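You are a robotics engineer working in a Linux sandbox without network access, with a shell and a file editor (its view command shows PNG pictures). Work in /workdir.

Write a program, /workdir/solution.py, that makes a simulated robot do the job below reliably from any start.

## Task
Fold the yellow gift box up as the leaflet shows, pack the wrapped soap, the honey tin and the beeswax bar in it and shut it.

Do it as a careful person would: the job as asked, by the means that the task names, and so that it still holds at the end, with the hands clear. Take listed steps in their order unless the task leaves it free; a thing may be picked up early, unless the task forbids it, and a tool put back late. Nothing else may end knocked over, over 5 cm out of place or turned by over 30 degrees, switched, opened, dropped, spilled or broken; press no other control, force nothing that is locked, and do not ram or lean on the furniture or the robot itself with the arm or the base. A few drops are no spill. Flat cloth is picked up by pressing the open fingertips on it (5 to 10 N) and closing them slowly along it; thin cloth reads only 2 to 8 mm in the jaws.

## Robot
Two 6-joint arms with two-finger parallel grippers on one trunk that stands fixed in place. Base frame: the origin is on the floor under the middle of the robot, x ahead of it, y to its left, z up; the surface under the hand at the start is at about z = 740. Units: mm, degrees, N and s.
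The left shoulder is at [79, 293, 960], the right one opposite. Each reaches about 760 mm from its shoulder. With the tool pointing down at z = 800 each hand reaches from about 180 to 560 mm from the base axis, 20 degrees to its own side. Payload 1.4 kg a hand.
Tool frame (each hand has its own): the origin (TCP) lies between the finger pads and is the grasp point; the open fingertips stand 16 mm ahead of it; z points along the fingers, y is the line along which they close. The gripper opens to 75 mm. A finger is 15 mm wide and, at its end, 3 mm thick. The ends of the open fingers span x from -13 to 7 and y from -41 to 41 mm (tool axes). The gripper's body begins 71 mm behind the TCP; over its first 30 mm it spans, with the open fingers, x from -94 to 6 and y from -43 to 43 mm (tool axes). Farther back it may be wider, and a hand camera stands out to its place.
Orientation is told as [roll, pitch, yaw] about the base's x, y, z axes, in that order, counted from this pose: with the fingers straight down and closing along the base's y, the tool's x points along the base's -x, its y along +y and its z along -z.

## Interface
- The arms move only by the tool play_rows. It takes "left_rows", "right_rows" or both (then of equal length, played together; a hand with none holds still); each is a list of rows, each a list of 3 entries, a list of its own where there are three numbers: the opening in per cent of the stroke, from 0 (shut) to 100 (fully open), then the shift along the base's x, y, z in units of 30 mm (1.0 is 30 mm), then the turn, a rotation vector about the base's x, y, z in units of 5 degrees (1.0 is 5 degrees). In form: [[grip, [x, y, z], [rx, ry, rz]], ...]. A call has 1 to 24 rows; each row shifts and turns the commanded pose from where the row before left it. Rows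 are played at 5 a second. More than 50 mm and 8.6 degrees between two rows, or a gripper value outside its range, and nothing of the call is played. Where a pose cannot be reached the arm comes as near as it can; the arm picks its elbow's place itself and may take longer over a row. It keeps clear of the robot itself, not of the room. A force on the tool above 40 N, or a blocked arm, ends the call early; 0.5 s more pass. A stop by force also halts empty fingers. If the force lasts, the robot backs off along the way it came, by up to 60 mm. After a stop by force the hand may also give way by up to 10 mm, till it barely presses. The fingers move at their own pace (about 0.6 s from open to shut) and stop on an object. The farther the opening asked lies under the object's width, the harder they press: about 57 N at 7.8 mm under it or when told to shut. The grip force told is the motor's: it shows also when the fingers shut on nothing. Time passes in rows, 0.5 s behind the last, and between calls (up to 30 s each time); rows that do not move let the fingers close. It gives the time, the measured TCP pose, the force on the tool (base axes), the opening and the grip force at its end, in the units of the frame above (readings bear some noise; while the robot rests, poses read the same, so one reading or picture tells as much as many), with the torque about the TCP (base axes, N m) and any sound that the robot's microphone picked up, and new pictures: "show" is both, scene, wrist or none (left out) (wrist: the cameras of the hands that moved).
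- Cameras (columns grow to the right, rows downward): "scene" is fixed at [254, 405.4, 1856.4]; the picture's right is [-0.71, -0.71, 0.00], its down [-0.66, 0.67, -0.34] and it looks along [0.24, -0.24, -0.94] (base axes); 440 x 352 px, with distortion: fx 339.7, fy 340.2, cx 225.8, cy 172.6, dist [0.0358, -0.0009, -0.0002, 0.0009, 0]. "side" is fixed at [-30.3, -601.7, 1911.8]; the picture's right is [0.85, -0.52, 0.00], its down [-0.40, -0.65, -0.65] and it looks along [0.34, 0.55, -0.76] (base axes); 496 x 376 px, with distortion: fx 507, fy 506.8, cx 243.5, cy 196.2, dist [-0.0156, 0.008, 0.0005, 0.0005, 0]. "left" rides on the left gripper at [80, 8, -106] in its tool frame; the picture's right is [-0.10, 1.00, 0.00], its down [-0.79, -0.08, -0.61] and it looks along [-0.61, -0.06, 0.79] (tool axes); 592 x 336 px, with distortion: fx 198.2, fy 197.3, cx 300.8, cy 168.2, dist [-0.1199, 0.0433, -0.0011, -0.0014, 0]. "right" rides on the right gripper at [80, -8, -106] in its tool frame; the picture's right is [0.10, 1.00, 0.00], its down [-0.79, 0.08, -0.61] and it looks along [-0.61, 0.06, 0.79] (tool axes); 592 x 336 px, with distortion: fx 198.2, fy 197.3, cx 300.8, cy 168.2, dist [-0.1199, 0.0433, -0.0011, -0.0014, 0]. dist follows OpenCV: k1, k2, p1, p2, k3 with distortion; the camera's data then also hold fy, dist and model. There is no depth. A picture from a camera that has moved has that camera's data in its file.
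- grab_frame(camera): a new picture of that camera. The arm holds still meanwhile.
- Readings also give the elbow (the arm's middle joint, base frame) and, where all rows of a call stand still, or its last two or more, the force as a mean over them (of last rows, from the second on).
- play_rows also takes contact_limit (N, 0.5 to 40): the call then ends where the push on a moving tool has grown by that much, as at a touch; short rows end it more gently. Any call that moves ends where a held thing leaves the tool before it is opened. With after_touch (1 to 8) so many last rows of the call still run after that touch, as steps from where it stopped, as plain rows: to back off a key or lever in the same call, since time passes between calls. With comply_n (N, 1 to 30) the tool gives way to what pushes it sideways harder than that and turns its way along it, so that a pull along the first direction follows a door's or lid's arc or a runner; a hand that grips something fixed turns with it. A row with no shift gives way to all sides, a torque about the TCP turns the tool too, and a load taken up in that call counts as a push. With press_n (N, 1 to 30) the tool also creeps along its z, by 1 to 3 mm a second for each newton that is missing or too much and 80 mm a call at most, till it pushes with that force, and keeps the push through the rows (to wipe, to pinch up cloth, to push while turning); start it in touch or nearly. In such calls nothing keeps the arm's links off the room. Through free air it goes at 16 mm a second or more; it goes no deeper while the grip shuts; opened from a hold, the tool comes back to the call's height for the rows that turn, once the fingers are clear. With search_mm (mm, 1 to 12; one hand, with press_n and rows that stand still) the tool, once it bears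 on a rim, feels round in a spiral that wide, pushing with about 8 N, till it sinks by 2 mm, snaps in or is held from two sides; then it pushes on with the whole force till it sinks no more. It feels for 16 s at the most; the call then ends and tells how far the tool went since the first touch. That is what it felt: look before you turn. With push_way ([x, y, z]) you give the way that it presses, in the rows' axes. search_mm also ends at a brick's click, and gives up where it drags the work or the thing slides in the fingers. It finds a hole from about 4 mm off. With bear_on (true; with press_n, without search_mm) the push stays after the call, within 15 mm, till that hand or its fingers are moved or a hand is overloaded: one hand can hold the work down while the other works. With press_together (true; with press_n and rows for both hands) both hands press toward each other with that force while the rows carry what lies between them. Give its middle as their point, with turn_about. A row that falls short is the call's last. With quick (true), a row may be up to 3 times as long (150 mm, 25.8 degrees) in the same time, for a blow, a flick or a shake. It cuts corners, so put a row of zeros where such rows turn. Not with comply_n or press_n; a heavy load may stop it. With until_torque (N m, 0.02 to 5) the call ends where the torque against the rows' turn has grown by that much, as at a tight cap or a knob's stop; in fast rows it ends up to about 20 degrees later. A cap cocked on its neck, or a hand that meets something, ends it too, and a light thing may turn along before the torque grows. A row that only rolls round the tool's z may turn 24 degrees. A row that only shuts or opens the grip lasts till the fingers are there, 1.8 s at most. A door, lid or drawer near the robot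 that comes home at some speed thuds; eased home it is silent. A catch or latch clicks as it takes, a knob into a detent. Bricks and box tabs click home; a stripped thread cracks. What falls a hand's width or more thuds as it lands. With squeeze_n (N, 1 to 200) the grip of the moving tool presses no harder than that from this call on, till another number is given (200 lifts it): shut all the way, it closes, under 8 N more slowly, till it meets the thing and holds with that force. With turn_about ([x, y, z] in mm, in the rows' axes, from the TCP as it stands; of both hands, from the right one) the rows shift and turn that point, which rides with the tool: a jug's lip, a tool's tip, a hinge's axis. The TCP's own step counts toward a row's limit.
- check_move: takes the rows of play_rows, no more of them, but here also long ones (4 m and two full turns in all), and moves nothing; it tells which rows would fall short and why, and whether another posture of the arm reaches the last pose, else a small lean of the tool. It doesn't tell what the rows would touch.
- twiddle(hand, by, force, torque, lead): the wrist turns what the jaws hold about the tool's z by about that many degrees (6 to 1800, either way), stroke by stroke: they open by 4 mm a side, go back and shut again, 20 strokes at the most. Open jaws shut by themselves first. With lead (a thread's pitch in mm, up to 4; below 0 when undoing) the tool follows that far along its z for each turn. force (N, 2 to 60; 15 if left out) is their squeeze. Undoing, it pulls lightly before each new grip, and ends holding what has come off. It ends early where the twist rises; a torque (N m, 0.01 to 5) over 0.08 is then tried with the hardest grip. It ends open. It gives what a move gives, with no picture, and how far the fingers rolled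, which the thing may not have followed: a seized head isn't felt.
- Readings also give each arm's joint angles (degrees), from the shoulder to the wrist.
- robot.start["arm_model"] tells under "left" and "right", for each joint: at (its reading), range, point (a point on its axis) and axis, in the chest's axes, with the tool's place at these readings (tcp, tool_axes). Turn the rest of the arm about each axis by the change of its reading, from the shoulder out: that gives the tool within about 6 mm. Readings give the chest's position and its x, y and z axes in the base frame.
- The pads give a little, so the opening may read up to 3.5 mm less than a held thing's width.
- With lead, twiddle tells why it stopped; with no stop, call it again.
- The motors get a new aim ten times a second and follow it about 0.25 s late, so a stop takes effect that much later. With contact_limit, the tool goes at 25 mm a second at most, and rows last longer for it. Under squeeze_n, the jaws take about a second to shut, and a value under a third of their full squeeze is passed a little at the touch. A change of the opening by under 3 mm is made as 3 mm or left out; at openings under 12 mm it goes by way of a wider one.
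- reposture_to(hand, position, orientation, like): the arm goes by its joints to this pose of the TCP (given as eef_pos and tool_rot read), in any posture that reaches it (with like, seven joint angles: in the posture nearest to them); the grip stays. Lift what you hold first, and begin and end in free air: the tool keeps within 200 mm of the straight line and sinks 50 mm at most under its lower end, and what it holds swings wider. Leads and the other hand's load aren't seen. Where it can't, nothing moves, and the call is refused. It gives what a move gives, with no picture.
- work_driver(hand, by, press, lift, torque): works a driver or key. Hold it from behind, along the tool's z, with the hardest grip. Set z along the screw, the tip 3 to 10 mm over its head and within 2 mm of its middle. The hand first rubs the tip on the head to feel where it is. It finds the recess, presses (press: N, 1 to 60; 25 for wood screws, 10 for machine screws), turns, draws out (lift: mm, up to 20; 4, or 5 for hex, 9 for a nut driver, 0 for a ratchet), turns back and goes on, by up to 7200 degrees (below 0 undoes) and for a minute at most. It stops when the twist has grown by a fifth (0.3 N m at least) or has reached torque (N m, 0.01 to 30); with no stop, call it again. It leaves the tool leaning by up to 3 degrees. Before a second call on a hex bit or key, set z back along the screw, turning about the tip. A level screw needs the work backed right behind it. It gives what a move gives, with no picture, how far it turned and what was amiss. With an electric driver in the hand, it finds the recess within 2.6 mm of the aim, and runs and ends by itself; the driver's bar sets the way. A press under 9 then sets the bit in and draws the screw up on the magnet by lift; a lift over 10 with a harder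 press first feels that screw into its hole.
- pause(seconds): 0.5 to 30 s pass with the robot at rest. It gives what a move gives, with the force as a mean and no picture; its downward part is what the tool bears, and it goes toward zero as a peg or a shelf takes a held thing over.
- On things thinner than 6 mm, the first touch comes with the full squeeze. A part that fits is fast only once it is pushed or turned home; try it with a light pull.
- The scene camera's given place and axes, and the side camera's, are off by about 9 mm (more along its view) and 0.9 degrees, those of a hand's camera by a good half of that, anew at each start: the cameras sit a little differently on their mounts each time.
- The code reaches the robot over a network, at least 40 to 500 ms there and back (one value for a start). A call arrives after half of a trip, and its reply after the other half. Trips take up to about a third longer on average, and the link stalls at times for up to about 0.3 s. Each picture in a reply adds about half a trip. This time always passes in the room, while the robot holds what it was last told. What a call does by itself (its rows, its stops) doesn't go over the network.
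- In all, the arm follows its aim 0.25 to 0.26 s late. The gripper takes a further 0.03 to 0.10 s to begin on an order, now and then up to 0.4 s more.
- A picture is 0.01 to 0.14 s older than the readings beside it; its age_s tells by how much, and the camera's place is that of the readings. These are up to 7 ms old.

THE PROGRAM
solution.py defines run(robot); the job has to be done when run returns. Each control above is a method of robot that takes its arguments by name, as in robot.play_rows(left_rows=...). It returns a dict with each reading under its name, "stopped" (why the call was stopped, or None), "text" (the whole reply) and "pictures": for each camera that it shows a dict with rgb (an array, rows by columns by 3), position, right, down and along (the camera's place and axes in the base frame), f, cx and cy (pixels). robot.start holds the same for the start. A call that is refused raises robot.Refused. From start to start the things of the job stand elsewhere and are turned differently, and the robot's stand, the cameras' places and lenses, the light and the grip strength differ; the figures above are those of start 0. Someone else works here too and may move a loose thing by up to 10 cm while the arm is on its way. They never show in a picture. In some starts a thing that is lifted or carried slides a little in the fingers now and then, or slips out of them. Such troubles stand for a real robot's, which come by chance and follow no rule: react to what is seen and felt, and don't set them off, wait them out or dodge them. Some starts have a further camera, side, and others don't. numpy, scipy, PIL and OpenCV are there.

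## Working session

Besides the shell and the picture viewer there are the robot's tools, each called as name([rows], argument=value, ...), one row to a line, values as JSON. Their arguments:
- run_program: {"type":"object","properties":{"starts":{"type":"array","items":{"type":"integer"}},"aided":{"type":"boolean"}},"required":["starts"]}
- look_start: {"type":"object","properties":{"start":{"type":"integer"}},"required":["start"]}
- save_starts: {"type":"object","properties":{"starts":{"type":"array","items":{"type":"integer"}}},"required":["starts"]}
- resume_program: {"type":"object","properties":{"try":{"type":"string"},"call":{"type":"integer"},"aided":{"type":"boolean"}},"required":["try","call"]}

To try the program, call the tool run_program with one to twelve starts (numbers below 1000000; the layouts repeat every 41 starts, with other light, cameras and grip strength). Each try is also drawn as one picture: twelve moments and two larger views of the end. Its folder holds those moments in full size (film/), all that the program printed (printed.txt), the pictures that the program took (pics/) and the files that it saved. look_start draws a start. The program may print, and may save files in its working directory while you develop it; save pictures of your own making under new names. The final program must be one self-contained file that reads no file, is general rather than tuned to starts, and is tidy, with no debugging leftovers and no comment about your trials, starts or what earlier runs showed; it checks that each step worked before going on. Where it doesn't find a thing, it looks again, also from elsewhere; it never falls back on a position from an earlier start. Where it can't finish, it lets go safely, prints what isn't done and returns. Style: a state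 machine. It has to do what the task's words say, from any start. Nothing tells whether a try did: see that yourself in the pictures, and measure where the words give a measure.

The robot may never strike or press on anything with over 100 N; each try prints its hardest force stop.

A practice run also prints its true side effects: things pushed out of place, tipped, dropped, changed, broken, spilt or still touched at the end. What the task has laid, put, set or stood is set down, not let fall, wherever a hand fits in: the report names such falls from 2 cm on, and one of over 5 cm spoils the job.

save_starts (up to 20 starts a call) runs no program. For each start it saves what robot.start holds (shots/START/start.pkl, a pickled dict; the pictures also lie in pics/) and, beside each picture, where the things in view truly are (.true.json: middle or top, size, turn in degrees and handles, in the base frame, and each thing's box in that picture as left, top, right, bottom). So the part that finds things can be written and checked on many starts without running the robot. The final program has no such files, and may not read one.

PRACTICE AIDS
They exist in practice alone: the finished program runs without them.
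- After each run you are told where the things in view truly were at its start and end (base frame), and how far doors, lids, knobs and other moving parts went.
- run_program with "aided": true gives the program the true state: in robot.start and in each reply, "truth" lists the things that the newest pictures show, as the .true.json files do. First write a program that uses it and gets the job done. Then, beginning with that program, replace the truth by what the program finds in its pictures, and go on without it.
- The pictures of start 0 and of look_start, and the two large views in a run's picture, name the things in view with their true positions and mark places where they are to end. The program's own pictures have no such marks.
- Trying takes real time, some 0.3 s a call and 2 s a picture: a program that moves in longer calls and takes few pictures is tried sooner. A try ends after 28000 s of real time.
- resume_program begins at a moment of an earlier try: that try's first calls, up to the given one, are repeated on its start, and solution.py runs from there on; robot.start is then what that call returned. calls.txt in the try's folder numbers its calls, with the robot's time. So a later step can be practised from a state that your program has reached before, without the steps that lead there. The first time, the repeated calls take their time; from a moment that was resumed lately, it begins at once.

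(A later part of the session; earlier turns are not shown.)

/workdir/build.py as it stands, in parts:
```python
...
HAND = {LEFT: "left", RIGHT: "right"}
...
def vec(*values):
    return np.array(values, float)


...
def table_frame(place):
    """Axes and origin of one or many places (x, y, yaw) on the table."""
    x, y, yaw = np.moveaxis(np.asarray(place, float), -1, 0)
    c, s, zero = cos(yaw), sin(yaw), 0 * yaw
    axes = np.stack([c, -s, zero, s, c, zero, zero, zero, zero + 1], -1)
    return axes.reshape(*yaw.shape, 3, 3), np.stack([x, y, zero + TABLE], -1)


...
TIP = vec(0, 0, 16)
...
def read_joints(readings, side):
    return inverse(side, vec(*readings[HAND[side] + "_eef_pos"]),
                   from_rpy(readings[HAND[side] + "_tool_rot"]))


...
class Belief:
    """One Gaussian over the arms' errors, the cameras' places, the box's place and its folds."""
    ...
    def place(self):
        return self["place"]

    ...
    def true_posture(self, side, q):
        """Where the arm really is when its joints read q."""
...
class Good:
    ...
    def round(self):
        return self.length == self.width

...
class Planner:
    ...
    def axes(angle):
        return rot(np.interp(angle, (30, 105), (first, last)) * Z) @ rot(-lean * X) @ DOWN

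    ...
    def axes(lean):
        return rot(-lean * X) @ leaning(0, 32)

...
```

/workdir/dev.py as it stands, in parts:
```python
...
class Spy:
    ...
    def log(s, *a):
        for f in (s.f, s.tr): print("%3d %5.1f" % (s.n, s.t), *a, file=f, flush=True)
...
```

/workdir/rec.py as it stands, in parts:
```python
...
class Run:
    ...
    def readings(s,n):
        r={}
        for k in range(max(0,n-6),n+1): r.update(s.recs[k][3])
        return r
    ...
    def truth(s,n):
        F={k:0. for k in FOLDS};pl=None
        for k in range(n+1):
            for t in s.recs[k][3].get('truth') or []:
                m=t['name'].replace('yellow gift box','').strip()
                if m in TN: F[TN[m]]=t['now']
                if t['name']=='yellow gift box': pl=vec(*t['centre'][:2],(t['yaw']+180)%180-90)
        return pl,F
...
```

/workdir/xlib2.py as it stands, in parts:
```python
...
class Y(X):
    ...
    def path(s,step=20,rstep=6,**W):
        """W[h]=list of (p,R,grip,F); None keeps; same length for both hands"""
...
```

```bash
cd /workdir; sed -n 470,680p src/e_job.py
```

```text
        best = (-np.inf, None)
        for way, tasks in ways:
            best = max(best, (self.planner.comfort_here(tasks, footing=footing), way), key=lambda pair: pair[0])
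            if best[0] > AMPLE:
                break
        return best[1]

    def crease_ways(self, peak):
        return [((side, peak, anchor, y), [Task(side, sided(crease_front, side, {}, peak, anchor, y))])
                for side, y, anchor in itertools.product(HAND, (35, -35), (1, -1))]

    def raise_ways(self, angle):
        ways = []
        for (spot, y), slant, yaw, side in itertools.product(FRONT_PRESSES, slants_for(angle), PUSHING_YAWS, HAND):
            presser, swing = sided(press, -side, {}, *spot), sided(raise_front, side, {"front": angle}, slant, yaw, y)
            ways.append(((side, slant, yaw, y, spot), [Task(-side, presser, swing[0]), Task(side, swing, presser[-1])]))
        return ways

    def promising_tasks(self, programmes, places):
        """Tasks that have room at one of these places, the best first. A programme lists the ways of each step."""
        cost, choices = norm((places - self.belief.place) * (1, 1, 6)) / 60, []
        for steps in programmes:
            scores = [np.array([self.planner.comfort(places, tasks, [], FLAT_FOOTING, 400) for _, tasks in ways])
                      for ways in steps]
            total = np.min([score.max(0) for score in scores], 0) - cost
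            for k in np.argsort(-total)[:3]:
                if np.isfinite(total[k]):
                    best_ways = [ways[score[:, k].argmax()] for ways, score in zip(steps, scores)]
                    choices.append((total[k], [task for _, tasks in best_ways for task in tasks]))
        return [tasks for _, tasks in sorted(choices, key=lambda choice: -choice[0])]

    def drag_blank(self, programmes):
        """Slides the blank under the fingertips to where one of the programmes has room, if it can unturned."""
        here, folds = self.belief.place, self.belief.folds
        for places in (here + SHIFTS, here + NUDGES):
            places = places[self.planner.box_clearance(folds, places) > 6]
            for tasks in self.promising_tasks(programmes, places) if len(places) else ():
                plans = [plan for side in HAND
                         for plan in self.plan_station(side, "flat", lambda grip: tasks, [folds], places)]
                if plans:
                    self.drag(*max(plans, key=lambda plan: plan[0])[1:])
                    raise Shifted("the blank has been slid")
        raise Trouble("there is no place with room for the front wall")

    def drag(self, side, option, legs):
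        """The card slips under the fingertips, so they go farther than it has to where there is room."""
        here, grip = self.belief.place, sided(grip_flat, side, {}, *option)[-1]
        farther = ([leg + share * (leg - here) for leg in legs] for share in (0.3, 0.15) if legs)
        self.bring(side, "flat", option,
                   next((way for way in farther if self.planner.carry_room(side, grip, [here, *way])), legs))
        self.let_go(side)
        self.belief.locate(self.rig.view("scene"), 32, 60)
        self.look([side], ["front"])

    def crease_front(self):
        programmes = [(self.crease_ways(peak), self.raise_ways(rest_after(peak))) for peak in CREASE_PEAKS]
        way = self.first_with_room([way for creases, raises in programmes if self.first_with_room(raises)
                                    for way in creases], FLAT_FOOTING)
        if not way:
            return self.drag_blank(programmes)
        side, *way = way
        force = 16 + 4 * min(self.tries[State.CREASE_FRONT, None], 3)
        path = self.begin(side, crease_front, *way, force)
        self.follow(side, path.stage("start"))
        for move in path.stage("ease"):
            if self.rig.gap(side) > 69:     # the table's friction keeps the outer fingertip from the edge
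                self.follow(side, [move])
        self.follow(side, path.stage("roll"))
        self.expect(1, front=rest_after(way[0]))
        self.creased = True
        self.follow(side, path.stage("leave"))
        self.engaged.discard(side)

    def raise_front(self):
        ways = self.raise_ways(self.belief.folds["front"])
        way = self.first_with_room(pair for pair in ways if pair[0] != self.last_way) or self.first_with_room(ways)
        if not way:
            return self.drag_blank([[ways]])
        self.last_way = way
        side, *way, spot = way
        self.go_to(side, sided(raise_front, side, self.belief.folds, *way), self.belief.place)
        self.hold(-side, "press", press, *spot)
        self.follow(side, self.begin(side, raise_front, *way))
        self.let_go(-side)
        for name in ("left front ear", "right front ear"):
            self.belief.reset(name, -10, 4)
        self.pushes, before = self.pushes + 1, self.belief.place
        self.end(side, front=88)
        self.slid = norm((self.belief.place - before) * (1, 1, 1.5)) > 6

    def take_tipped(self, side, operation, tilts):
        """The other hand tips the blank; this one takes a flap of it, and both lower it again."""
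        path = self.begin(side, operation)
        grip = self.held(-side).then(force=0 * Z, stride=12)
        tips = Path(tilted(grip if side == LEFT else grip.mirrored(), tilt) for tilt in tilts).on(side)
        self.follow(-side, [grip, tips[0]])
        self.follow(side, path.stage("start"))
        self.rig.follow({side: path.stage("lower"), -side: tips[1:]}, self.belief.place)
        return path.stage("bend")

    def tipped_tasks(self, holder, grip, operation, tilts):
        path = sided(operation, -holder, self.belief.folds)
        tipped = Path([tilted(grip if holder == RIGHT else grip.mirrored(), tilts[0])]).on(-holder)[0]
        return path, [Task(-holder, path.stage("start", "lower"), tipped)]

    def raise_back(self):
        def tasks(holder, grip):
            path, tipping = self.tipped_tasks(holder, grip, raise_back, BACK_TILTS)
            presser = sided(press, holder, {}, *BACK_PRESS)
            return tipping + [Task(holder, presser), Task(-holder, path.stage("bend"), presser[-1])]

        holder = self.station([LEFT, RIGHT], "front", tasks, [{"back": 40}, {"back": 60}])
        swing = self.take_tipped(-holder, raise_back, BACK_TILTS)
        self.holds[-holder] = "wing"
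        self.expect(3, back=14, **{SIDE[-holder] + "wing": 20})
        self.hold(holder, "press", press, *BACK_PRESS)
        self.follow(-holder, swing)
        self.holds[-holder] = None
        self.expect(4, lid=-8, **{SIDE[-holder] + "wing": 3})
        self.belief.reset("back", 64, 6)
        self.let_go(holder)
        self.end(-holder, back=64)

    def side_station(self, side):
        """The other hand brings the box to where this one can do the ears and the flap of its side."""
        def tasks(holder, grip):
            path, tipping = self.tipped_tasks(holder, grip, crease_flap, FLAP_TILTS)
            ears = [sided(fold_ear, side, self.belief.folds, wall) for wall in self.open_ears(side)]
            return tipping + [Task(side, part, grip) for part in (path.stage("bend"), *ears)]

        self.station([-side], "front", tasks)

    def fold_ears(self, side):
        self.side_station(side)
        self.bear_down(-side, 8)
        for wall in self.open_ears(side):
            name, path = f"{SIDE[side]}{wall} ear", self.begin(side, fold_ear, wall)
            self.flat_ears.discard(name)
            self.follow(side, path)
            self.end(side, *["back"] * (wall == "back"), **{name: 75})

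    def crease_flap(self, side):
        self.side_station(side)
        bend = self.take_tipped(side, crease_flap, FLAP_TILTS)
        self.bear_down(-side, 6)
        self.follow(side, bend)
        self.expect(2, **{SIDE[side] + "top": 1, SIDE[side] + "inner": 1})
        self.end(side, **{SIDE[side] + "outer": 30})

    def roll_wall(self, side):
        folds, first = self.belief.folds, not self.latched
        rolls = {s: sided(roll_wall, s, folds) for s in HAND}
        if first:
            ear = sided(hold_back_ear, -side, folds)
            tasks = [Task(-side, ear), Task(side, rolls[side], ear[-1]), Task(-side, rolls[-side], rolls[side][-1])]
            if self.holds[side] != "front" or self.planner.comfort_here(tasks) < 6:
                self.station([side], "front", lambda holder, grip: [Task(-side, ear.stage("start"), grip), *tasks])
            ear = self.hold(-side, "ear", hold_back_ear)
            self.expect(2, back=68, **{SIDE[-side] + "back ear": UPRIGHT})
        else:
            self.station([-side], "wall", lambda holder, grip: [Task(side, rolls[side], grip)])
            self.bear_down(-side, 6)
        path = self.begin(side, roll_wall)
        self.follow(side, path.stage("start"))
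        if first:
            self.follow(-side, ear.stage("upright"))
        self.rolled.add(side)
        self.expect(8, **{SIDE[side] + name: angle for name, angle in CURLED.items()})
        if not self.latch(side, path):
            self.follow(side, sided(leave_wall, side, folds))
            self.engaged.discard(side)
            raise Trouble("the tab did not click")
        self.latched.add(side)
        self.expect(1, front=UPRIGHT, back=UPRIGHT, **{SIDE[side] + name: angle for name, angle in LATCHED.items()})
        self.follow(side, path.stage("hold"))
        self.holds[side] = "wall" if first else "latch"
        self.belief.loosen("lid", 4)
        self.let_go(-side)

    def latch(self, side, path):
        """Rolls the wall in and works on it until its tab is heard to click into the floor."""
        clicks, holding = self.rig.clicks, self.held(-side)
        self.follow(side, path.stage("roll"))
        for height in CLAMP_HEIGHTS:
            path = sided(roll_wall, side, self.belief.folds, height)
            for stage in ("clamp", "stroke", "harder"):
                try:
                    self.follow(side, path.stage(stage))
                except CutShort:        # that also ends the other hand's push
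                    self.follow(-side, [holding])
                if self.rig.clicks > clicks:
                    return True
                if self.rig.gap(side) > 12:     # the tab has jammed on its way to the slot
                    break
        return False

    def facing(self, spot):
        """A frame at this spot whose x points away from the right shoulder."""
        return vec(*spot[:2], atan2(*(spot[:2] - shoulder_of(RIGHT)[:2])[::-1]))

    def look_down_on(self, spot):
        """A picture of a spot on the table, taken by the right hand from as near as it gets."""
        frame = self.facing(spot)
        paths = [Path.start((-back, 0, height), leaning(0, lean), STROKE) for back, height, lean in
                 ((-20, 110, 15), (20, 110, 30), (-60, 150, -10), (70, 125, 38), (150, 140, 40), (30, 220, 25))]
        card = placed(self.belief.place, np.vstack(panel_points(self.belief.folds, "cloud")))

        def room(path):
            spheres = self.planner.spheres(RIGHT, path[0], frame)
            return min(self.planner.leeway(RIGHT, path[0], frame), apart(spheres, (card, np.zeros(len(card)))) - 15,
                       self.planner.clearance(*spheres) - 15, 6)
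```

```bash
cd /workdir; cat rec.py; cat tp.py; cat dev.py; ls runs/067_start226 runs/067_start84; cat runs/067_start226/log.txt | cut -c1-220 | head -60
```

```text
import os
os.environ.setdefault('OMP_NUM_THREADS','1');os.environ.setdefault('OPENBLAS_NUM_THREADS','1')
import pickle,json,glob,time,sys
for f in('a_geom','b_vision','c_motion','d_ops','e_job'): exec(compile(open('src/%s.py'%f).read(),'src/%s.py'%f,'exec'))
np.set_printoptions(precision=1,suppress=True,linewidth=200)
_d=open('dev.py').read();exec(_d[_d.index('TN = '):_d.index('class Cap')])
class Run:
    def __init__(s,name):
        s.dir='runs/'+name;recs,s.looks=pickle.load(open(s.dir+'/record.pkl','rb'))
        s.recs=[]
        for r in recs:
            while len(s.recs)<r[0]: s.recs.append((len(s.recs),'refused',{},{'stopped':None,'text':''}))
            s.recs.append(r)
        fs=sorted(f for f in glob.glob(s.dir+'/pics/*.png') if '/000_' not in f)
        s.files=dict(zip([r[0] for r in s.recs if r[1]=='grab_frame'],sorted(fs,key=lambda f:int(os.path.basename(f).split('_')[0]))))
    def readings(s,n):
        r={}
        for k in range(max(0,n-6),n+1): r.update(s.recs[k][3])
        return r
    def view(s,n):
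        c,p=next(iter(s.recs[n][3]['pictures'].items()));v=View(c,{**p,'rgb':cv2.imread(s.files[n])[...,::-1].copy()},s.readings(n));v.call=n;return v
    def views_after(s,n):
        o=[]
        while n+1<len(s.recs) and s.recs[n+1][1]=='grab_frame' and s.recs[n+1][2]['camera'] not in [v.name for v in o]: n+=1;o.append(s.view(n))
        return o
    def belief(s,n):
        l=[l for l in s.looks if l['n']<=n][-1];B=Belief();B.mean,B.cov=l['mean'].copy(),l['cov'].copy();return B
    def truth(s,n):
        F={k:0. for k in FOLDS};pl=None
        for k in range(n+1):
            for t in s.recs[k][3].get('truth') or []:
                m=t['name'].replace('yellow gift box','').strip()
                if m in TN: F[TN[m]]=t['now']
                if t['name']=='yellow gift box': pl=vec(*t['centre'][:2],(t['yaw']+180)%180-90)
        return pl,F
    def commands(s,n,side):
        """commanded tool poses of the rows of call n"""
        h=HAND[side];p,R=None,None
        for k in range(n+1):
            _,name,a,r=s.recs[k];out=[]
            for g,d,w in a.get(h+'_rows',[]) if name=='play_rows' else []:
                p=p+30*vec(*d);R=rot(5*vec(*w))@R;out.append((p,R,g*.75))
            if k==0 or r['stopped'] or 'out of reach' in r['text'] or a.get('hand')==h: p,R=vec(*r[h+'_eef_pos']),from_rpy(r[h+'_tool_rot'])
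        return out
def draw(B,v,scale=1,feat=False,dots=True):
    im=v.rgb[...,::-1].copy() if not feat else cv2.applyColorMap(np.uint8(np.clip((v.gold+.2)/.7,0,1)*255),cv2.COLORMAP_TURBO)
    im=cv2.resize(im,None,fx=scale,fy=scale,interpolation=cv2.INTER_CUBIC);cam=B.camera(v)
    for r in B.rims(): cv2.polylines(im,[np.int32(((v.project(cam,r)+.5)*scale-.5)*8)],True,(255,120,0),1,cv2.LINE_AA,3)
    return im
def crop(B,v,size=420,rad=300,**k):
    if v.side: return draw(B,v,1,**k)
    cam=B.camera(v);c=placed(B.place,vec(40,0,30)[None])[0];u=v.project(cam,c);r=rad/norm(c-cam[1])*v.focal[0];sc=size/2/r
    im=cv2.copyMakeBorder(draw(B,v,sc,**k),size,size,size,size,0);x,y=np.int32(u*sc+size/2);return im[y:y+size,x:x+size]
def sheet(ims,cols,out='v/m.png'):
    rows=[ims[k:k+cols] for k in range(0,len(ims),cols)];W=max(sum(i.shape[1] for i in r) for r in rows);o=[]
    for r in rows:
        a=np.zeros((max(i.shape[0] for i in r),W,3),np.uint8);x=0
        for i in r: a[:i.shape[0],x:x+i.shape[1]]=i;x+=i.shape[1]
        o.append(a)
    cv2.imwrite(out,np.vstack(o))
from rec import *
def tips(name,n0,n1,sides=(1,-1),frame=None):
    R=Run(name)
    for n in range(n0,n1+1):
        _,c,a,r=R.recs[n]
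        if c=='grab_frame': continue
        B=R.belief(n);rd=R.readings(n);ax,o=table_frame(B.place if frame is None else frame);pl,F=R.truth(n);_,F0=R.truth(n-1);s=''
        for side in sides:
            h=HAND[side]
            if c=='play_rows' and h+'_rows' not in a: continue
            A=B.true_posture(side,read_joints(rd,side));tip=(A.tcp+A.axes@TIP-o)@ax;z=ax.T@A.axes[:,2];y=ax.T@A.axes[:,1]
            s+=' %s tip%s z%s y%s g%.1f F%s'%(h[0].upper(),tip,(z*100).round().astype(int),(y*100).round().astype(int),rd[h+'_finger_gap'],(vec(*rd[h+'_wrist_force'])@ax).round().astype(int))
        ch=' '.join('%s%.0f'%(SH(k),v) for k,v in F.items() if abs(v-F0[k])>.5)
        if s: print(n,c[:2],s,ch,'CLICK'*('click' in r['text']),'STOP'*bool(r['stopped']))
if __name__=='__main__':
    for a in sys.argv[1:]:
        p=a.split(':');print('==',a);tips(p[0] if '_' in p[0] else sorted(glob.glob('runs/*_start'+p[0]))[-1][5:],int(p[1]),int(p[2]),{'L':(1,),'R':(-1,)}.get(p[3] if len(p)>3 else '',(1,-1)))


# ================================================================ development harness
import pickle, time, traceback, sys
np.set_printoptions(precision=1, suppress=True, linewidth=220)
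TN = {"front wall": "front", "back wall": "back", "lid": "lid", "tuck flap": "tuck"}
for _s in ("left ", "right "):
    TN.update({_s + a: _s + b for a, b in (("outer wall", "outer"), ("wall top", "top"), ("inner wall", "inner"),
              ("front ear", "front ear"), ("back ear", "back ear"), ("lid wing", "wing"))})
SH = lambda n: {"front": "F", "back": "B", "lid": "Lid", "tuck": "Tk"}.get(n) or n[0].upper() + "".join(w[0] for w in n.split()[1:])
class Cap(BaseException): pass
class Spy:
    def __init__(s, robot):
        s.r, s.start, s.Refused, s.n, s.t = robot, robot.start, robot.Refused, 0, 0.0
        s.f, s.tr, s.recs, s.looks, s.T, s.TF, s.place, s.tilt, s.troubles = open("log.txt", "w"), open("trace.txt", "w"), [], [], {}, {}, None, 0, 0
        s.note("start", robot.start, {})
    def log(s, *a):
        for f in (s.f, s.tr): print("%3d %5.1f" % (s.n, s.t), *a, file=f, flush=True)
    def note(s, name, reply, k):
        s.t = reply.get("t", s.t); old = dict(s.TF); op = s.place
        for t in reply.get("truth") or []:
            s.T[t["name"]] = t; n = t["name"].replace("yellow gift box", "").strip()
            if n in TN: s.TF[TN[n]] = t["now"]
            if t["name"] == "yellow gift box": s.place, s.tilt = vec(*t["centre"][:2], (t["yaw"] + 180) % 180 - 90), t.get("tilt", 0)
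        s.recs.append((s.n, name, k, {a: ({c: {x: y for x, y in p.items() if x != "rgb"} for c, p in b.items()} if a == "pictures" else b) for a, b in reply.items()}))
        what = name[:5] + "".join(" %s%d" % (h[0].upper(), len(k[h + "_rows"])) for h in ("left", "right") if h + "_rows" in k) + " " + str(k.get("camera", k.get("squeeze_n", k.get("seconds", ""))))
        ch = " ".join("%s%.0f" % (SH(n), a) for n, a in s.TF.items() if abs(a - old.get(n, 0)) > 0.5)
        mv = " box%s t%s" % (s.place, s.tilt) if s.place is not None and (op is None or norm(s.place - op) > 0.5 or s.tilt) else ""
        extra = [l for l in reply["text"].splitlines() if "heard" in l or "reach" in l] if name != "start" else []
        if name != "grab_frame" or ch or mv:
            print("%3d %5.1f  %-14s g%.1f/%.1f %s%s %s" % (s.n, s.t, what, reply.get("left_finger_gap", -1), reply.get("right_finger_gap", -1), ch, mv, (reply["stopped"] or "") + " ".join(extra)), file=s.tr, flush=True)
    def __getattr__(s, name):
        def f(**k):
            if s.t > CAP: raise Cap("time cap")
            s.n += 1; reply = getattr(s.r, name)(**k); s.note(name, reply, k); return reply
        return f
    def versus(s, B, names=()):
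        if s.place is None: return "place %s %s" % (B.place, " ".join("%s%.0f" % (SH(n), B.folds[n]) for n in names))
        F = B.folds
        return "dplace %s " % (B.place - s.place) + " ".join("%s %.0f/%.0f" % (SH(n), F[n], s.TF[n]) for n in s.TF if n in names or abs(F[n] - s.TF[n]) > 5)
def wrap(cls, name, before=None, after=None):
    inner = getattr(cls, name)
    def f(self, *a, **k):
        if before: before(self, *a, **k)
        r = inner(self, *a, **k)
        if after: after(self, r, *a, **k)
        return r
    setattr(cls, name, f)
def _view(self, r, name): r.call = SPY.n
wrap(Rig, "view", after=_view)
def _prelook(self, sides=(), check=()):
    SPY.looks.append(dict(n=SPY.n, mean=self.belief.mean.copy(), cov=self.belief.cov.copy(), sides=list(sides), check=list(check)))
wrap(Job, "look", before=_prelook, after=lambda self, r, sides=(), check=(): SPY.log("  look", list(sides), SPY.versus(self.belief, check)))
_convincing = convincing
def convincing(*a):
    SPY.lastfit = a; return _convincing(*a)
def _fit(self, r, views):
    m = SPY.lastfit
    if not r or m[0] < 0.7 * m[1] or m[2] > 25: SPY.log("  fit", "ok" if r else "FAILED", [v.name for v in views], "%d/%d chi %.0f" % m)
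wrap(Belief, "fit", after=_fit)
def _state(self, r):
    SPY.state = "%s %s" % (r[0].name, getattr(r[1], "name", r[1]) or "")
    SPY.log(SPY.state, "at", self.belief.place.round(), {HAND[k][0]: v for k, v in self.holds.items() if v} or "", "| true " + " ".join("%s%.0f" % (SH(n), a) for n, a in SPY.TF.items() if abs(a) > 2.5))
    SPY.looks.append(dict(n=SPY.n, mean=self.belief.mean.copy(), cov=self.belief.cov.copy(), state=SPY.state))
    if r[0].name in STOP_AT: raise Cap("reached " + r[0].name)
wrap(Job, "next_state", after=_state)
def _recover(self):
    e = sys.exc_info()[1]
    if e is None: return
    SPY.troubles += 1; SPY.log("TROUBLE", e, [f.name for f in traceback.extract_tb(e.__traceback__)][1:])
    if SPY.troubles > TROUBLES: raise Cap("too many troubles")
wrap(Job, "recover", before=_recover)
wrap(Job, "begin", before=lambda self, side, op, *a: SPY.log("  begin", HAND[side], op.__name__, [x for x in a if np.isscalar(x)]))
wrap(Job, "carry", before=lambda self, side, legs: SPY.log("  carry", HAND[side], self.holds[side], np.array(legs).round().tolist()))
wrap(Job, "pick", before=lambda self, good, side, frame, *a: SPY.log("  pick", good.name, HAND[side], frame, a, "true", [SPY.T.get(good.name, {}).get(k) for k in ("centre", "yaw")]))
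def _goods(self, r, views, goods=GOODS):
    tr = lambda n: vec(*SPY.T[n]["centre"][:2], SPY.T[n]["yaw"]) if n in SPY.T else 0
    if len(self.calibrated) == 2: SPY.log("  goods", [v.name for v in views], [(g.name[-4:], p.round(), (p - tr(g.name) + 90) % 180 - 90) for g, p in r.items()])
wrap(Job, "note_goods", after=_goods)
def _room(self, r, views):
    tr = lambda n: vec(*SPY.T[n]["centre"][:2], SPY.T[n]["yaw"]) if n in SPY.T else None
    SPY.log("  room", SPY.versus(self.belief), "leaflet" in self.planner.solids, "edge %.0f" % self.planner.table_edge, "board", self.board, tr("goods board"), [(g.name[-4:], p - tr(g.name) if g.name in SPY.T else p) for g, p in self.spots.items()])
wrap(Job, "note_room", after=_room)
def run(robot):
    global SPY
    SPY = Spy(robot)
    try:
        job = SPY.job = Job(SPY)
        (EXPERIMENT or Job.run)(job)
    except Cap as cap: print("stopped:", cap)
    except Exception:
        traceback.print_exc(file=SPY.f); print(traceback.format_exc()[-600:])
    finally:
        print("t %.0f in %s" % (SPY.t, getattr(SPY, "state", ""))); SPY.f.flush()
        pickle.dump((SPY.recs, SPY.looks), open("record.pkl", "wb"))
runs/067_start226:
calls.txt
film
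film.png
log.txt
pics
printed.txt
record.pkl
solution.py
trace.txt

runs/067_start84:
calls.txt
film
film.png
log.txt
pics
printed.txt
record.pkl
solution.py
trace.txt
  0   0.0 SURVEY  at [400. 200.   0.]  | true 
  4   5.4   room dplace [1.7 7.8 1. ]  True edge 327 board [ 693.  -163.9  111. ] None [('soap', array([ 12.2, -11.1, 179.3])), (' bar', array([  8.5, -12.1, 178.6])), (' tin', array([  8.4, -11.5, 225.7]))]
  4   5.4 CALIBRATE 1 at [477. 229.  -3.]  | true 
 23  29.9   fit ok ['scene', 'left'] 277/397 chi 8
 23  29.9   fit ok ['scene', 'left'] 221/335 chi 2
 23  29.9   fit ok ['scene', 'left'] 232/371 chi 0
 23  29.9 CALIBRATE -1 at [470. 231.  -4.]  | true 
 44  56.4   goods ['scene', 'side', 'right'] [('soap', array([ 767., -139.,  107.]), array([-4. ,  6.4, -1.9])), (' bar', array([ 683., -172.,  116.]), array([-5.6,  4.8, -0.5])), (' tin', array([ 600., -204.,  158.]), a
 44  56.4   room dplace [-3.9  5.   0.3]  True edge 321 board [ 683.4 -166.7  111. ] None [('soap', array([ -4. ,   6.4, 178.1])), (' bar', array([ -5.6,   4.8, 179.5])), (' tin', array([ -5.1,   5.7, 226.2]))]
 44  56.4 CREASE_FRONT  at [471. 226.  -4.]  | true 
 44  56.4   begin left crease_front [34, 1, 35, 20]
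 47  68.5   look [1] dplace [-3.6  3.5  0.4] 
 53  83.4 TROUBLE the left fingers are 57.7 mm apart, not 60 to 72 ['crease_front', 'follow', 'follow', 'verify']
 63  93.6   fit ok ['scene', 'side', 'left', 'right'] 566/772 chi 57
 63  93.6   look [1, -1] dplace [-3.3 -0.1 -0.9] F 2/0 Ro 4/0 Ri -4/0 B 16/-0 Lo -1/0 Li -0/-0 Lw -7/0 Lid -0/-0 Rw -32/0
 63  93.6 CREASE_FRONT  at [471. 221.  -4.]  | true 
 63  93.6   begin left crease_front [34, 1, 35, 24]
 66 107.9   look [1] dplace [-1.8 -0.5 -0.9] B 15/-0 Lw -8/0 Rw -30/0
 73 127.8 TROUBLE the left fingers are 56.4 mm apart, not 60 to 72 ['crease_front', 'follow', 'follow', 'verify']
 83 138.1   fit ok ['scene', 'side', 'left', 'right'] 594/767 chi 38
 83 138.1   look [1, -1] dplace [-1.2 -1.2 -0.7] F 2/0 Ro 4/0 Ri -6/0 B 13/-0 Lo -0/0 Li 1/-0 Lw -9/0 Lid -2/-0 Rw -24/0
 83 138.1 CREASE_FRONT  at [470. 220.  -4.]  | true 
 83 138.1   begin left crease_front [34, 1, 35, 28]
 86 151.4   look [1] dplace [-0.2 -1.4 -0.7] Ri -5/0 B 12/-0 Lw -10/0 Rw -23/0
 93 167.9 TROUBLE a move was cut short: stopped in row 7 (left hand): the force on the tool passed its limit at 40 N (the readings are from after the stop); the commanded pose is now the measured one ['crease_front', 'fo
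103 178.7   fit ok ['scene', 'side', 'left', 'right'] 605/766 chi 38
103 178.7   look [1, -1] dplace [-0.1 -1.5  0.1] F 2/0 Ro 5/0 Ri -7/0 B 14/-0 Lo -0/0 Li 1/-0 Lw -12/0 Lid -5/-0 Rw -26/0
103 178.7 CREASE_FRONT  at [472. 219.  -4.]  | true 
103 178.7   begin left crease_front [34, 1, 35, 28]
106 192.9   look [1] dplace [ 0.5 -1.7  0.1] Ri -7/0 B 13/-0 Lw -12/0 Rw -25/0
113 213.1 TROUBLE the left fingers are 57.7 mm apart, not 60 to 72 ['crease_front', 'follow', 'follow', 'verify']
123 223.3   fit ok ['scene', 'side', 'left', 'right'] 594/768 chi 31
123 223.3   look [1, -1] dplace [ 0.7 -2.   0. ] F 2/0 Ro 6/0 Ri -8/0 B 13/-0 Lo 0/0 Li 1/-0 Lw -13/0 Lid -2/-0 Rw -24/0
123 223.3 CREASE_FRONT  at [472. 219.  -4.]  | true 
123 223.3   begin left crease_front [34, 1, 35, 28]
126 235.5   look [1] dplace [ 1.3 -2.2  0. ] Ro 5/0 Ri -8/0 B 12/-0 Lw -13/0 Rw -23/0
133 255.5 TROUBLE the left fingers are 56.1 mm apart, not 60 to 72 ['crease_front', 'follow', 'follow', 'verify']
143 265.6   look [1, -1] dplace [ 2.2 -1.6  0.1] F 1/0 Ro 5/0 Ri -7/0 B 8/-0 Lo -1/0 Li 2/0 Lw -13/0 Lid -0/-0 Rw -13/0
143 265.6 CREASE_FRONT  at [472. 218.  -4.]  | true 
151 274.2   look [1, -1] dplace [ 2.2 -1.8  0.1] F 0/0 Ro 5/0 Ri -8/0 B 9/-0 Lo -1/0 Li 2/0 Lw -13/0 Lid -1/-0 Rw -14/0
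```

```bash
cd /workdir; cat > d27.py <<'EOF'
from rec import *
import re
for d in sorted(glob.glob('runs/06[1-9]_start*')+glob.glob('runs/07*_start*')):
    if len(sys.argv)>1 and not any(d[5:].startswith(a) for a in sys.argv[1:]): continue
    if not os.path.exists(d+'/record.pkl') or not os.path.exists(d+'/log.txt'): continue
    L=open(d+'/log.txt').read().splitlines()
    try: R=Run(d[5:])
    except Exception as e: print(d,e);continue
    for i,l in enumerate(L):
        m=re.match(r'\s*(\d+).*begin (\w+) crease_front (.*)',l)
        if not m: continue
        side=1 if m[2]=='left' else -1
        j=next((k for k in range(i+1,len(L)) if ' look ' in L[k]),None)
        if j is None: continue
        n0=int(L[j].split()[0]);e=next((k for k in range(j+1,len(L)) if re.search(r'TROUBLE|[A-Z]{5,}_',L[k])),None)
        if e is None: continue
        n1=int(L[e].split()[0]);pl,F=R.truth(n0)
        Bs=[x for x in R.looks if x['n']>=n0];B=Belief();B.mean,B.cov=Bs[0]['mean'].copy(),Bs[0]['cov'].copy()
        ax,o=table_frame(B.place);s=[]
        for n in range(n0+1,n1+1):
            _,c,a,r=R.recs[n]
            if c=='grab_frame':continue
            rd=R.readings(n);g=rd[HAND[side]+'_finger_gap']
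            A=B.true_posture(side,read_joints(rd,side));tip=(A.tcp+A.axes@TIP-o)@ax;z=ax.T@A.axes[:,2]
            s.append((n,c,g,tip,z,a.get('squeeze_n'),vec(*rd[HAND[side]+'_wrist_force'])@ax))
        k=next((k for k,x in enumerate(s) if x[5]==8),None)
        if k is None: continue
        dp=table_frame(B.place)[0].T@vec(*(B.place-pl)[:2],0) if pl is not None else 0
        x=s[k-1]
        print(d[5:].ljust(14),m[2][0],m[3].ljust(18),'pl',B.place.round().astype(int),'dp',dp[:2],'tip',x[3],'tilt %.1f %.1f'%(np.degrees(x[4][0]),np.degrees(x[4][1])),'F',x[6].round().astype(int),'g',' '.join('%.0f'%x[2] for x in s[k+1:]),'BAD'*('TROUBLE' in L[e]))
EOF
python3 d27.py
```

```text
061_start1     l [34, -1, -35, 20]  pl [481 360 -40] dp [5.1 7.2] tip [-95.7 -34.7   0.6] tilt 1.6 -0.0 F [ 2  1 20] g 69 69 69 74 
061_start12    l [43, 1, 35, 22.0]  pl [430 193  12] dp [-3.6  0.8] tip [-99.4  31.7  -1.7] tilt 1.2 -0.7 F [ 2  1 19] g 66 66 66 75 
061_start13    l [43, -1, -35, 20]  pl [468 256 -51] dp [ 2.7 -0.6] tip [-96.3 -35.1   0.4] tilt 1.6 0.3 F [ 0  0 21] g 67 66 66 75 
061_start16    l [43, 1, 35, 22.0]  pl [412 195  -4] dp [10.3  0.7] tip [-99.6  35.3  -1.2] tilt 1.2 0.3 F [-1  1 21] g 67 66 66 75 
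061_start26    l [34, 1, -35, 20]   pl [487 259 -30] dp [7.8 2.6] tip [-99.  -37.8  -1.2] tilt 1.2 -0.3 F [-1  0 20] g 67 67 67 75 
061_start28    l [34, 1, 35, 22.0]  pl [449  64   3] dp [ 2.4 -2.2] tip [-99.6  34.3  -2.7] tilt 0.9 -0.4 F [ 2 -1 21] g 66 58 58 BAD
061_start28    l [34, 1, 35, 26.0]  pl [447  64   4] dp [ 2.7 -2.3] tip [-101.9   36.7   -3. ] tilt 0.2 -0.1 F [ 0  0 23] g 66 66 66 75 
061_start29    l [43, -1, 35, 20]   pl [384 301 -17] dp [11.7  1.6] tip [-96.   35.1   0.8] tilt 1.6 0.0 F [ 1  0 18] g 64 64 64 75 
061_start30    l [34, 1, 35, 20]    pl [453  84  -2] dp [-0.2  0.2] tip [-98.8  35.5  -1.4] tilt 1.4 -0.3 F [-1  0 19] g 64 64 64 75 
061_start37    l [34, 1, 35, 22.0]  pl [444  91   1] dp [ 0.3 -9.2] tip [-97.3  35.6  -0.8] tilt 1.3 0.2 F [ 0  1 22] g 66 66 66 75 
061_start38    l [43, 1, 35, 22.0]  pl [422 280 -15] dp [12.8  3.6] tip [-102.6   28.    -3.1] tilt 0.6 -1.8 F [-3 -1 22] g 62 62 62 75 
061_start5     l [43, 1, 35, 22.0]  pl [407 235 -24] dp [10.3  2.4] tip [-102.5   30.9   -2.7] tilt 0.7 -0.6 F [-2  0 22] g 66 66 66 74 
061_start7     l [34, 1, 35, 20]    pl [466 349 -10] dp [0.4 1.6] tip [-99.3  32.3  -2.3] tilt 1.6 -0.6 F [-1 -1 19] g 66 66 66 75 
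062_start45    l [43, -1, 35, 20]   pl [374 260 -15] dp [5.4 4.3] tip [-98.6  35.9  -0.5] tilt 1.0 0.6 F [-2  0 18] g 65 65 65 75 
062_start47    l [43, -1, 35, 20]   pl [391 290 -11] dp [ 3.6 -0.9] tip [-98.8  37.1  -0.7] tilt 1.3 0.1 F [ 1  0 20] g 68 67 67 75 
062_start50    l [43, 1, 35, 22.0]  pl [418 285  -8] dp [ 9.8 -7.5] tip [-100.5   32.    -1. ] tilt 1.0 -0.9 F [ 0  0 18] g 65 65 65 75 
062_start51    l [52, 1, 35, 22.0]  pl [387 226  34] dp [ 6.9 -1.7] tip [-96.4  35.4  -0.4] tilt 1.6 -0.2 F [ 1 -2 20] g 64 64 64 75 
062_start55    l [34, 1, 35, 20]    pl [455 283 -18] dp [ 9.7 -1.6] tip [-99.4  31.9  -1.1] tilt 1.4 -0.8 F [ 0 -1 21] g 66 66 66 75 
062_start56    l [52, -1, 35, 20]   pl [377 352 -17] dp [ 1.6 -1. ] tip [-97.   37.   -0.7] tilt 1.6 0.4 F [ 1  1 19] g 67 66 66 75 
062_start58    l [52, 1, 35, 22.0]  pl [379 103  33] dp [ 9.7 -2.9] tip [-97.4  35.9  -2. ] tilt 1.3 0.3 F [ 1  0 21] g 66 66 66 75 
062_start59    l [34, 1, 35, 20]    pl [466 236 -18] dp [-6.1  6.5] tip [-97.8  32.4  -2.3] tilt 1.2 -0.3 F [ 1  0 18] g 68 68 68 75 
062_start60    l [43, 1, -35, 20]   pl [489 275 -27] dp [-6.3 -2.4] tip [-100.8  -39.7   -4.2] tilt 1.1 -1.0 F [ 2  1 19] g 67 67 67 75 
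062_start61    l [34, 1, 35, 20]    pl [442 158 -16] dp [ 6.  -2.6] tip [-101.5   34.8   -1. ] tilt 0.9 -0.2 F [ 1  1 20] g 64 64 64 75 
062_start63    l [43, -1, 35, 20]   pl [436  96  -2] dp [1.1 0.1] tip [-100.8   36.    -2.1] tilt 0.6 -0.8 F [ 1  0 17] g 66 65 65 75 
062_start64    l [43, -1, 35, 24]   pl [386 218 -27] dp [16.2  8.4] tip [-99.2  32.   -0.4] tilt 1.1 -0.2 F [ 1  1 23] g 67 67 67 75 
065_start45    l [43, -1, 35, 20]   pl [375 260 -15] dp [5.5 4.7] tip [-99.2  35.7  -0.4] tilt 1.0 0.2 F [-3 -2 22] g 65 65 65 74 
065_start47    l [43, -1, 35, 20]   pl [392 291 -11] dp [ 3.8 -0.7] tip [-97.9  37.6  -0.4] tilt 1.4 0.2 F [ 0 -2 21] g 67 67 67 75 
065_start50    l [43, 1, 35, 22.0]  pl [419 286  -9] dp [10.7 -6.5] tip [-99.7  30.9  -0.6] tilt 1.3 -1.0 F [ 1  0 19] g 66 66 66 75 
065_start62    l [34, 1, 35, 20]    pl [480 220  -4] dp [ 5.3 -0.5] tip [-99.7  34.5  -1.1] tilt 1.3 -0.2 F [-2  1 21] g 65 65 65 75 
065_start65    l [43, -1, 35, 22.0] pl [435 182   7] dp [ 1.9 -5.8] tip [-101.6   38.4   -2.4] tilt 0.9 1.1 F [ 0  2 24] g 66 65 65 75 
065_start68    l [43, 1, 35, 22.0]  pl [430 216  -2] dp [0.6 1. ] tip [-100.2   34.3   -2.1] tilt 1.0 -0.3 F [-1  0 22] g 64 55 55 BAD
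065_start68    l [43, 1, 35, 26.0]  pl [427 216  -2] dp [0.7 2.1] tip [-101.5   34.8   -2.8] tilt 0.3 -0.5 F [ 0  1 24] g 66 65 65 75 
065_start72    l [34, 1, 35, 20]    pl [443 205   7] dp [ 6.5 -1.7] tip [-98.4  35.5   0.6] tilt 1.5 0.2 F [-1  0 21] g 65 64 64 75 
065_start73    l [52, 1, 35, 22.0]  pl [374  87  30] dp [3. 2.] tip [-95.8  36.7  -1.4] tilt 1.5 0.4 F [ 1 -1 20] g 66 66 66 75 
065_start74    l [43, 1, 35, 20]    pl [427 288   6] dp [ 0.5 -4.4] tip [-100.5   34.1   -0.6] tilt 1.2 -0.1 F [ 2  1 17] g 64 64 64 75 
065_start75    l [34, 1, 35, 22.0]  pl [441 214   5] dp [ 6.7 -3.4] tip [-98.4  35.9  -0.2] tilt 1.2 0.0 F [-1  0 22] g 67 67 67 75 
065_start76    l [43, -1, -35, 22.0] pl [418 283 -23] dp [ 9.2 -2.3] tip [-100.9  -36.9    0.3] tilt 0.9 -0.1 F [ 0 -1 21] g 63 63 63 75 
065_start77    l [43, 1, 35, 22.0]  pl [412 210   6] dp [-5.2 -1.3] tip [-97.7  34.5  -1.9] tilt 1.4 -0.2 F [ 2 -1 20] g 66 66 66 75 
067_start104   l [43, -1, 35, 20]   pl [439  96  -2] dp [4.1 0. ] tip [-100.7   37.1   -1.9] tilt 0.9 -0.2 F [-1  1 18] g 61 56 55 BAD
067_start104   l [43, -1, 35, 24]   pl [437  96  -2] dp [4.5 0.1] tip [-101.5   35.9   -2.5] tilt 0.7 -0.5 F [ 2  0 18] g 66 66 66 75 
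067_start105   l [43, -1, 35, 22.0] pl [390 209 -26] dp [16.2  6.2] tip [-99.7  32.5  -0.1] tilt 1.2 -0.4 F [ 0  0 22] g 66 66 66 75 
067_start107   l [43, 1, 35, 22.0]  pl [429 157  32] dp [ 6.5 -3.4] tip [-97.6  36.3  -0.3] tilt 1.4 0.4 F [ 1  0 23] g 64 64 64 75 
067_start162   l [34, 1, 35, 20]    pl [472 213 -12] dp [ 2.2 -4.4] tip [-99.4  33.5  -2. ] tilt 1.2 -0.5 F [-1  0 20] g 64 64 64 75 
067_start226   l [34, 1, 35, 20]    pl [471 224  -4] dp [-3.8  3.2] tip [-100.9   33.7   -2.5] tilt 1.1 -0.6 F [-1  0 19] g 60 58 58 BAD
067_start226   l [34, 1, 35, 24]    pl [472 221  -4] dp [-1.8 -0.6] tip [-102.3   33.2   -2.8] tilt 0.9 -0.5 F [-3  0 23] g 61 56 56 BAD
067_start226   l [34, 1, 35, 28]    pl [471 220  -4] dp [-0.1 -1.4] tip [-101.7   33.4   -2.5] tilt 1.0 -0.7 F [-1  1 22] g 63 62 BAD
067_start226   l [34, 1, 35, 28]    pl [473 219  -4] dp [ 0.7 -1.6] tip [-103.1   35.    -2.7] tilt 0.9 -0.3 F [-2  1 24] g 63 58 58 BAD
067_start226   l [34, 1, 35, 28]    pl [472 219  -4] dp [ 1.5 -2.1] tip [-104.4   35.    -2.4] tilt 0.5 -0.5 F [-1  0 23] g 61 56 56 BAD
067_start78    l [34, 1, 35, 22.0]  pl [451  91   1] dp [ 1.9 -6. ] tip [-98.5  36.3  -0.9] tilt 1.2 0.2 F [ 1  0 22] g 67 66 66 75 
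067_start84    l [43, -1, 35, 24.0] pl [472 244  14] dp [-2.7 -1.3] tip [-101.9   39.9   -3.2] tilt 0.9 1.3 F [ 2  0 19] g 64 64 64 75 
067_start85    l [34, -1, -35, 20]  pl [493 242 -42] dp [9. 9.] tip [-95.1 -35.5  -0.1] tilt 1.7 0.2 F [ 1  0 20] g 68 68 68 75 
067_start89    l [34, 1, 35, 20]    pl [466 349 -10] dp [0.9 2.2] tip [-99.3  33.2  -2.3] tilt 1.5 -1.0 F [ 0 -1 18] g 67 67 67 75 
067_start93    l [43, -1, 35, 26.0] pl [387 255 -12] dp [9.4 0.5] tip [-100.5   33.4   -1. ] tilt 0.7 0.3 F [-2  0 24] g 67 67 67 75 
067_start94    l [52, -1, 35, 22.0] pl [421 186  13] dp [-7.3 -3.1] tip [-101.7   38.5   -2. ] tilt 0.6 0.5 F [ 0 -2 19] g 65 57 57 BAD
067_start94    l [52, -1, 35, 26.0] pl [418 187  13] dp [-6.4 -2.3] tip [-102.6   37.3   -1.7] tilt 0.6 0.3 F [ 5 -2 19] g 66 56 56 BAD
067_start94    l [43, 1, 35, 28]    pl [416 187  13] dp [-6.9 -2.1] tip [-99.7  34.1  -2.3] tilt 0.5 -0.8 F [ 1  1 23] g 67 67 67 75 
067_start95    l [43, -1, -35, 20]  pl [468 261 -51] dp [-0.7  1.7] tip [-95.8 -34.6  -0.1] tilt 1.8 0.1 F [-1 -1 19] g 66 66 66 75 
```

```bash
cd /workdir; sed -n 150,352p src/a_geom.py
```

```text
def shoulder_of(side):
    return vec(60, 300 * side, 960)


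class Posture:
    """Where an arm's joints, their axes and its tool lie at the joint angles q."""

    def __init__(self, side, q):
        azimuth, shoulder, elbow, pitch, roll, spin = np.moveaxis(np.asarray(q)[..., None], -2, 0)
        out, across = cos(azimuth) * X + sin(azimuth) * Y, cos(azimuth) * Y - sin(azimuth) * X

        def raised(angle):
            return sin(angle) * out + cos(angle) * Z

        link, roll_axis = raised(shoulder + elbow + pitch), raised(shoulder + elbow + pitch - 90)
        fingers = cos(roll) * link + sin(roll) * across
        sideways = cos(roll) * across - sin(roll) * link
        base = shoulder_of(side) + 0 * out
        upper = base + 20 * out
        middle = upper + UPPER_ARM * raised(shoulder)
        lower = middle + FOREARM * raised(shoulder + elbow - ELBOW_BEND)
        wrist = lower + WRIST * link
        self.points = np.stack([base, upper, middle, lower, wrist, wrist], -2)
        self.hinges = np.stack([Z + 0 * out, across, across, across, roll_axis, -fingers], -2)
        self.axes = np.stack([-cos(spin) * roll_axis - sin(spin) * sideways,
                              cos(spin) * sideways - sin(spin) * roll_axis, fingers], -1)
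        self.tcp = wrist + self.axes @ WRIST_TO_TCP

    def torques(self, point, force):
        """Joint torques (N m) of a force that acts at a point."""
        lever = point[..., None, :] - self.points
        return dot(np.cross(lever, force[..., None, :]), self.hinges) / 1000

    def weight_torques(self):
        p = np.moveaxis(self.points, -2, 0)
        centres = ((p[1] + p[2]) / 2, (p[2] + p[3]) / 2, 0.4 * p[3] + 0.6 * p[4], p[4],
                   p[4] + 70 * self.axes[..., 2])
        return sum(self.torques(centre, -9.81 * mass * Z) * (np.arange(6) <= link + 1)
                   for link, (centre, mass) in enumerate(zip(centres, LINK_MASS)))

    def spheres(self, gap):
        """Centres and radii of spheres that cover the arm and its hand."""
        p = np.moveaxis(self.points, -2, 0)
        motor = p[4] + 65 * self.hinges[..., 4, :]
        links = [(a + share * (b - a), radius)
                 for a, b, radius, count in ((p[1], p[2], 45, 4), (p[2], p[3], 40, 6),
                                             (p[3], p[4], 38, 2), (p[4], motor, 35, 2))
                 for share in np.arange(1, count + 1) / count]
        hand = HAND_SPHERES[:, :3] + np.asarray(gap)[..., None, None] * HAND_SPHERES[:, 4:] * Y
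        hand = hand @ np.swapaxes(self.axes, -1, -2) + self.tcp[..., None, :]
        centres = np.concatenate([np.stack([c for c, _ in links], -2), hand], -2)
        return centres, np.r_[[r for _, r in links], HAND_SPHERES[:, 3]]


def elbow_angles(out, up):
    """Shoulder and elbow angles that put the forearm's end so far out and up."""
    span = np.minimum(np.hypot(out, up), UPPER_ARM + FOREARM)
    corner = (UPPER_ARM ** 2 + span ** 2 - FOREARM ** 2) / (2 * UPPER_ARM * span)
    shoulder = atan2(out, up) - np.degrees(np.arccos(np.clip(corner, -1, 1)))
    forearm = atan2(out - UPPER_ARM * sin(shoulder), up - UPPER_ARM * cos(shoulder))
    return shoulder, forearm - shoulder + ELBOW_BEND


def inverse(side, tcp, axes):
    wrist = tcp - axes @ WRIST_TO_TCP - shoulder_of(side)
    azimuth = atan2(wrist[..., 1], wrist[..., 0])
    out = cos(azimuth)[..., None] * X + sin(azimuth)[..., None] * Y
    fingers, thumb = axes[..., 2], axes[..., 0]
    lean = atan2(-dot(fingers, out), -fingers[..., 2])
    roll = np.degrees(np.arcsin(np.clip(dot(fingers, np.cross(Z, out)), -1, 1)))
    shoulder, elbow = elbow_angles(dot(wrist, out) + WRIST * sin(lean) - 20,
                                   wrist[..., 2] + WRIST * cos(lean))
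    unspun = sin(lean)[..., None] * Z - cos(lean)[..., None] * out
    spin = -atan2(dot(np.cross(unspun, thumb), fingers), dot(unspun, thumb))
    return np.stack([azimuth, shoulder, elbow, lean + 180 - shoulder - elbow, roll, spin], -1)


def leeway(side, q):
    """Degrees left to the nearest joint limit, or half the millimetres to the robot's own body."""
    arm = Posture(side, q)
    hand = GUARDS @ np.swapaxes(arm.axes, -1, -2) + arm.tcp[..., None, :]
    x, y, z = np.moveaxis(np.concatenate([hand, arm.points[..., 3:5, :]], -2), -1, 0)
    deck = norm(np.maximum(np.stack([x - 155, np.abs(y) - 419, np.abs(z - 830) - 13], -1), 0))
    mount = norm(np.maximum(np.stack([np.hypot(x - 58, np.abs(y) - 300) - 51, np.abs(z - 913) - 70], -1), 0))
    room = (np.minimum(deck, mount) - GUARD_RADII).min(-1)
    return np.minimum(np.minimum(q - LOWEST, HIGHEST - q).min(-1), room / 2)


def lifted(q, height):
    """The posture q with the hand raised and drawn in a little."""
    forearm = q[1] + q[2] - ELBOW_BEND
    shoulder, elbow = elbow_angles(UPPER_ARM * sin(q[1]) + FOREARM * sin(forearm) - 0.35 * height,
                                   UPPER_ARM * cos(q[1]) + FOREARM * cos(forearm) + height)
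    return np.clip(vec(q[0], shoulder, elbow, q[1:4].sum() - shoulder - elbow, q[4], q[5]),
                   LOWEST + 4, HIGHEST - 4)


# ------------------------------------------------------------------------------------ the box

CARD = 3.0
WALL_X, WALL_Y = 51.5, 88.3
SIDE = {LEFT: "left ", RIGHT: "right "}


class Panel:
    """A panel of the flat blank, hinged to its parent along a line through `pivot`."""

    def __init__(self, parent, pivot, outward, outline):
        self.parent, self.pivot, self.hinge = parent, vec(*pivot, 0), np.cross(vec(*outward, 0), Z)
        corners = np.c_[outline, np.zeros(len(outline))]
        if np.cross(corners, np.roll(corners, -1, 0))[:, 2].sum() < 0:
            corners = corners[::-1]
        rim, edge, normals = [], [], []
        for a, b in zip(corners, np.roll(corners, -1, 0)):
            length = norm(b - a)
            rim += list(np.linspace(a, b, math.ceil(length / 14), endpoint=False))
            for s in np.arange(3, length - 2, 6):
                edge.append(a + (b - a) * s / length)
                normals.append(np.cross(b - a, Z) / length)
        self.rim, self.edge, self.normals = np.array(rim), np.array(edge), np.array(normals)
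        self.bounds = ConvexHull(corners[:, :2]).equations
        spans = [np.arange(low + 7, high, 14) for low, high in zip(corners.min(0)[:2], corners.max(0)[:2])]
        grid = np.array(list(itertools.product(*spans, [0]))).reshape(-1, 3)
        self.cloud = np.vstack([self.rim, grid[self.covers(grid)]])

    def covers(self, points):
        return (points[:, :2] @ self.bounds[:, :2].T + self.bounds[:, 2]).max(1) < 0


def cut_blank():
    def both(half):
        return half + [(x, -y) for x, y in half[::-1]]

    panels = {
        "floor": Panel(None, (0, 0), (1, 0), both([(-WALL_X, WALL_Y), (WALL_X, WALL_Y)])),
        "front": Panel("floor", (-WALL_X, 0), (-1, 0),
                       both([(-WALL_X, 84.9), (-125, 84.9), (-125, 10), (-116, 4)])),
        "back": Panel("floor", (WALL_X, 0), (1, 0), both([(WALL_X, 84.9), (124.7, 84.9)])),
        "lid": Panel("back", (124.7, 0), (1, 0), both([(124.7, 77), (224, 77)])),
        "tuck": Panel("lid", (224, 0), (1, 0), both([(224, 73.5), (277, 71), (287, 63), (291, 52)])),
    }
    ear = [(53.5, 84.9), (53.5, 126), (58, 132), (106, 132), (121.8, 108), (122.5, 84.9)]
    wing = [(127, 77), (127, 86), (137, 111), (153, 130), (168, 140.5), (186, 141.5), (193, 140),
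            (214, 80), (215, 77)]
    for side, prefix in SIDE.items():
        for name, parent, hinge, outline in (
                ("front ear", "front", 84.9, [(-x, y) for x, y in ear]),
                ("back ear", "back", 84.9, ear),
                ("wing", "lid", 77, wing),
                ("outer", "floor", WALL_Y, [(-52.5, WALL_Y), (52.5, WALL_Y), (52.5, 161.4), (-52.5, 161.4)]),
                ("top", prefix + "outer", 161.4, [(-52.5, 161.4), (52.5, 161.4), (52.5, 168.1), (-52.5, 168.1)]),
                ("inner", prefix + "top", 168.1, [(-48.3, 168.1), (48.3, 168.1), (46, 240), (-46, 240)])):
            panels[prefix + name] = Panel(parent, (0, side * hinge), (0, side),
                                          [(x, side * y) for x, y in outline])
    return panels


PANELS = cut_blank()
FOLDS = [name for name in PANELS if name != "floor"]


def lineage(name):
    """The folds that carry a panel, from its own down to the floor."""
    return [] if name == "floor" else [name] + lineage(PANELS[name].parent)


def panel_frame(folds, name):
    """Turn and shift that take a panel from the flat blank to its place in the box's frame."""
    axes, shift = np.eye(3), np.zeros(3)
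    for fold in lineage(name):
        panel = PANELS[fold]
        turn = rot(panel.hinge * folds.get(fold, 0))
        axes, shift = turn @ axes, turn @ (shift - panel.pivot) + panel.pivot
    return axes, shift + CARD / 2 * Z


def on_panel(folds, name, x, y, inward=0):
    axes, shift = panel_frame(folds, name)
    return axes @ vec(x, y, inward) + shift


def panel_normal(folds, name):
    return panel_frame(folds, name)[0][:, 2]


def panel_points(folds, part):
    """For each panel its `rim` or `cloud` points in the box's frame."""
    frames = ((getattr(panel, part), *panel_frame(folds, name)) for name, panel in PANELS.items())
    return [points @ axes.T + shift for points, axes, shift in frames]


def hidden(folds, eye, points):
    """Which points the card hides from an eye, all in the box's frame."""
    result = np.zeros(len(points), bool)
    for name, panel in PANELS.items():
        axes, shift = panel_frame(folds, name)
        start, ends = (eye - shift) @ axes, (points - shift) @ axes
        beyond = ends[:, 2] * np.sign(start[2]) < -CARD
        share = start[2] / np.where(beyond, start[2] - ends[:, 2], 1)
        result |= beyond & panel.covers(start + (ends - start) * share[:, None])
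    return result
```

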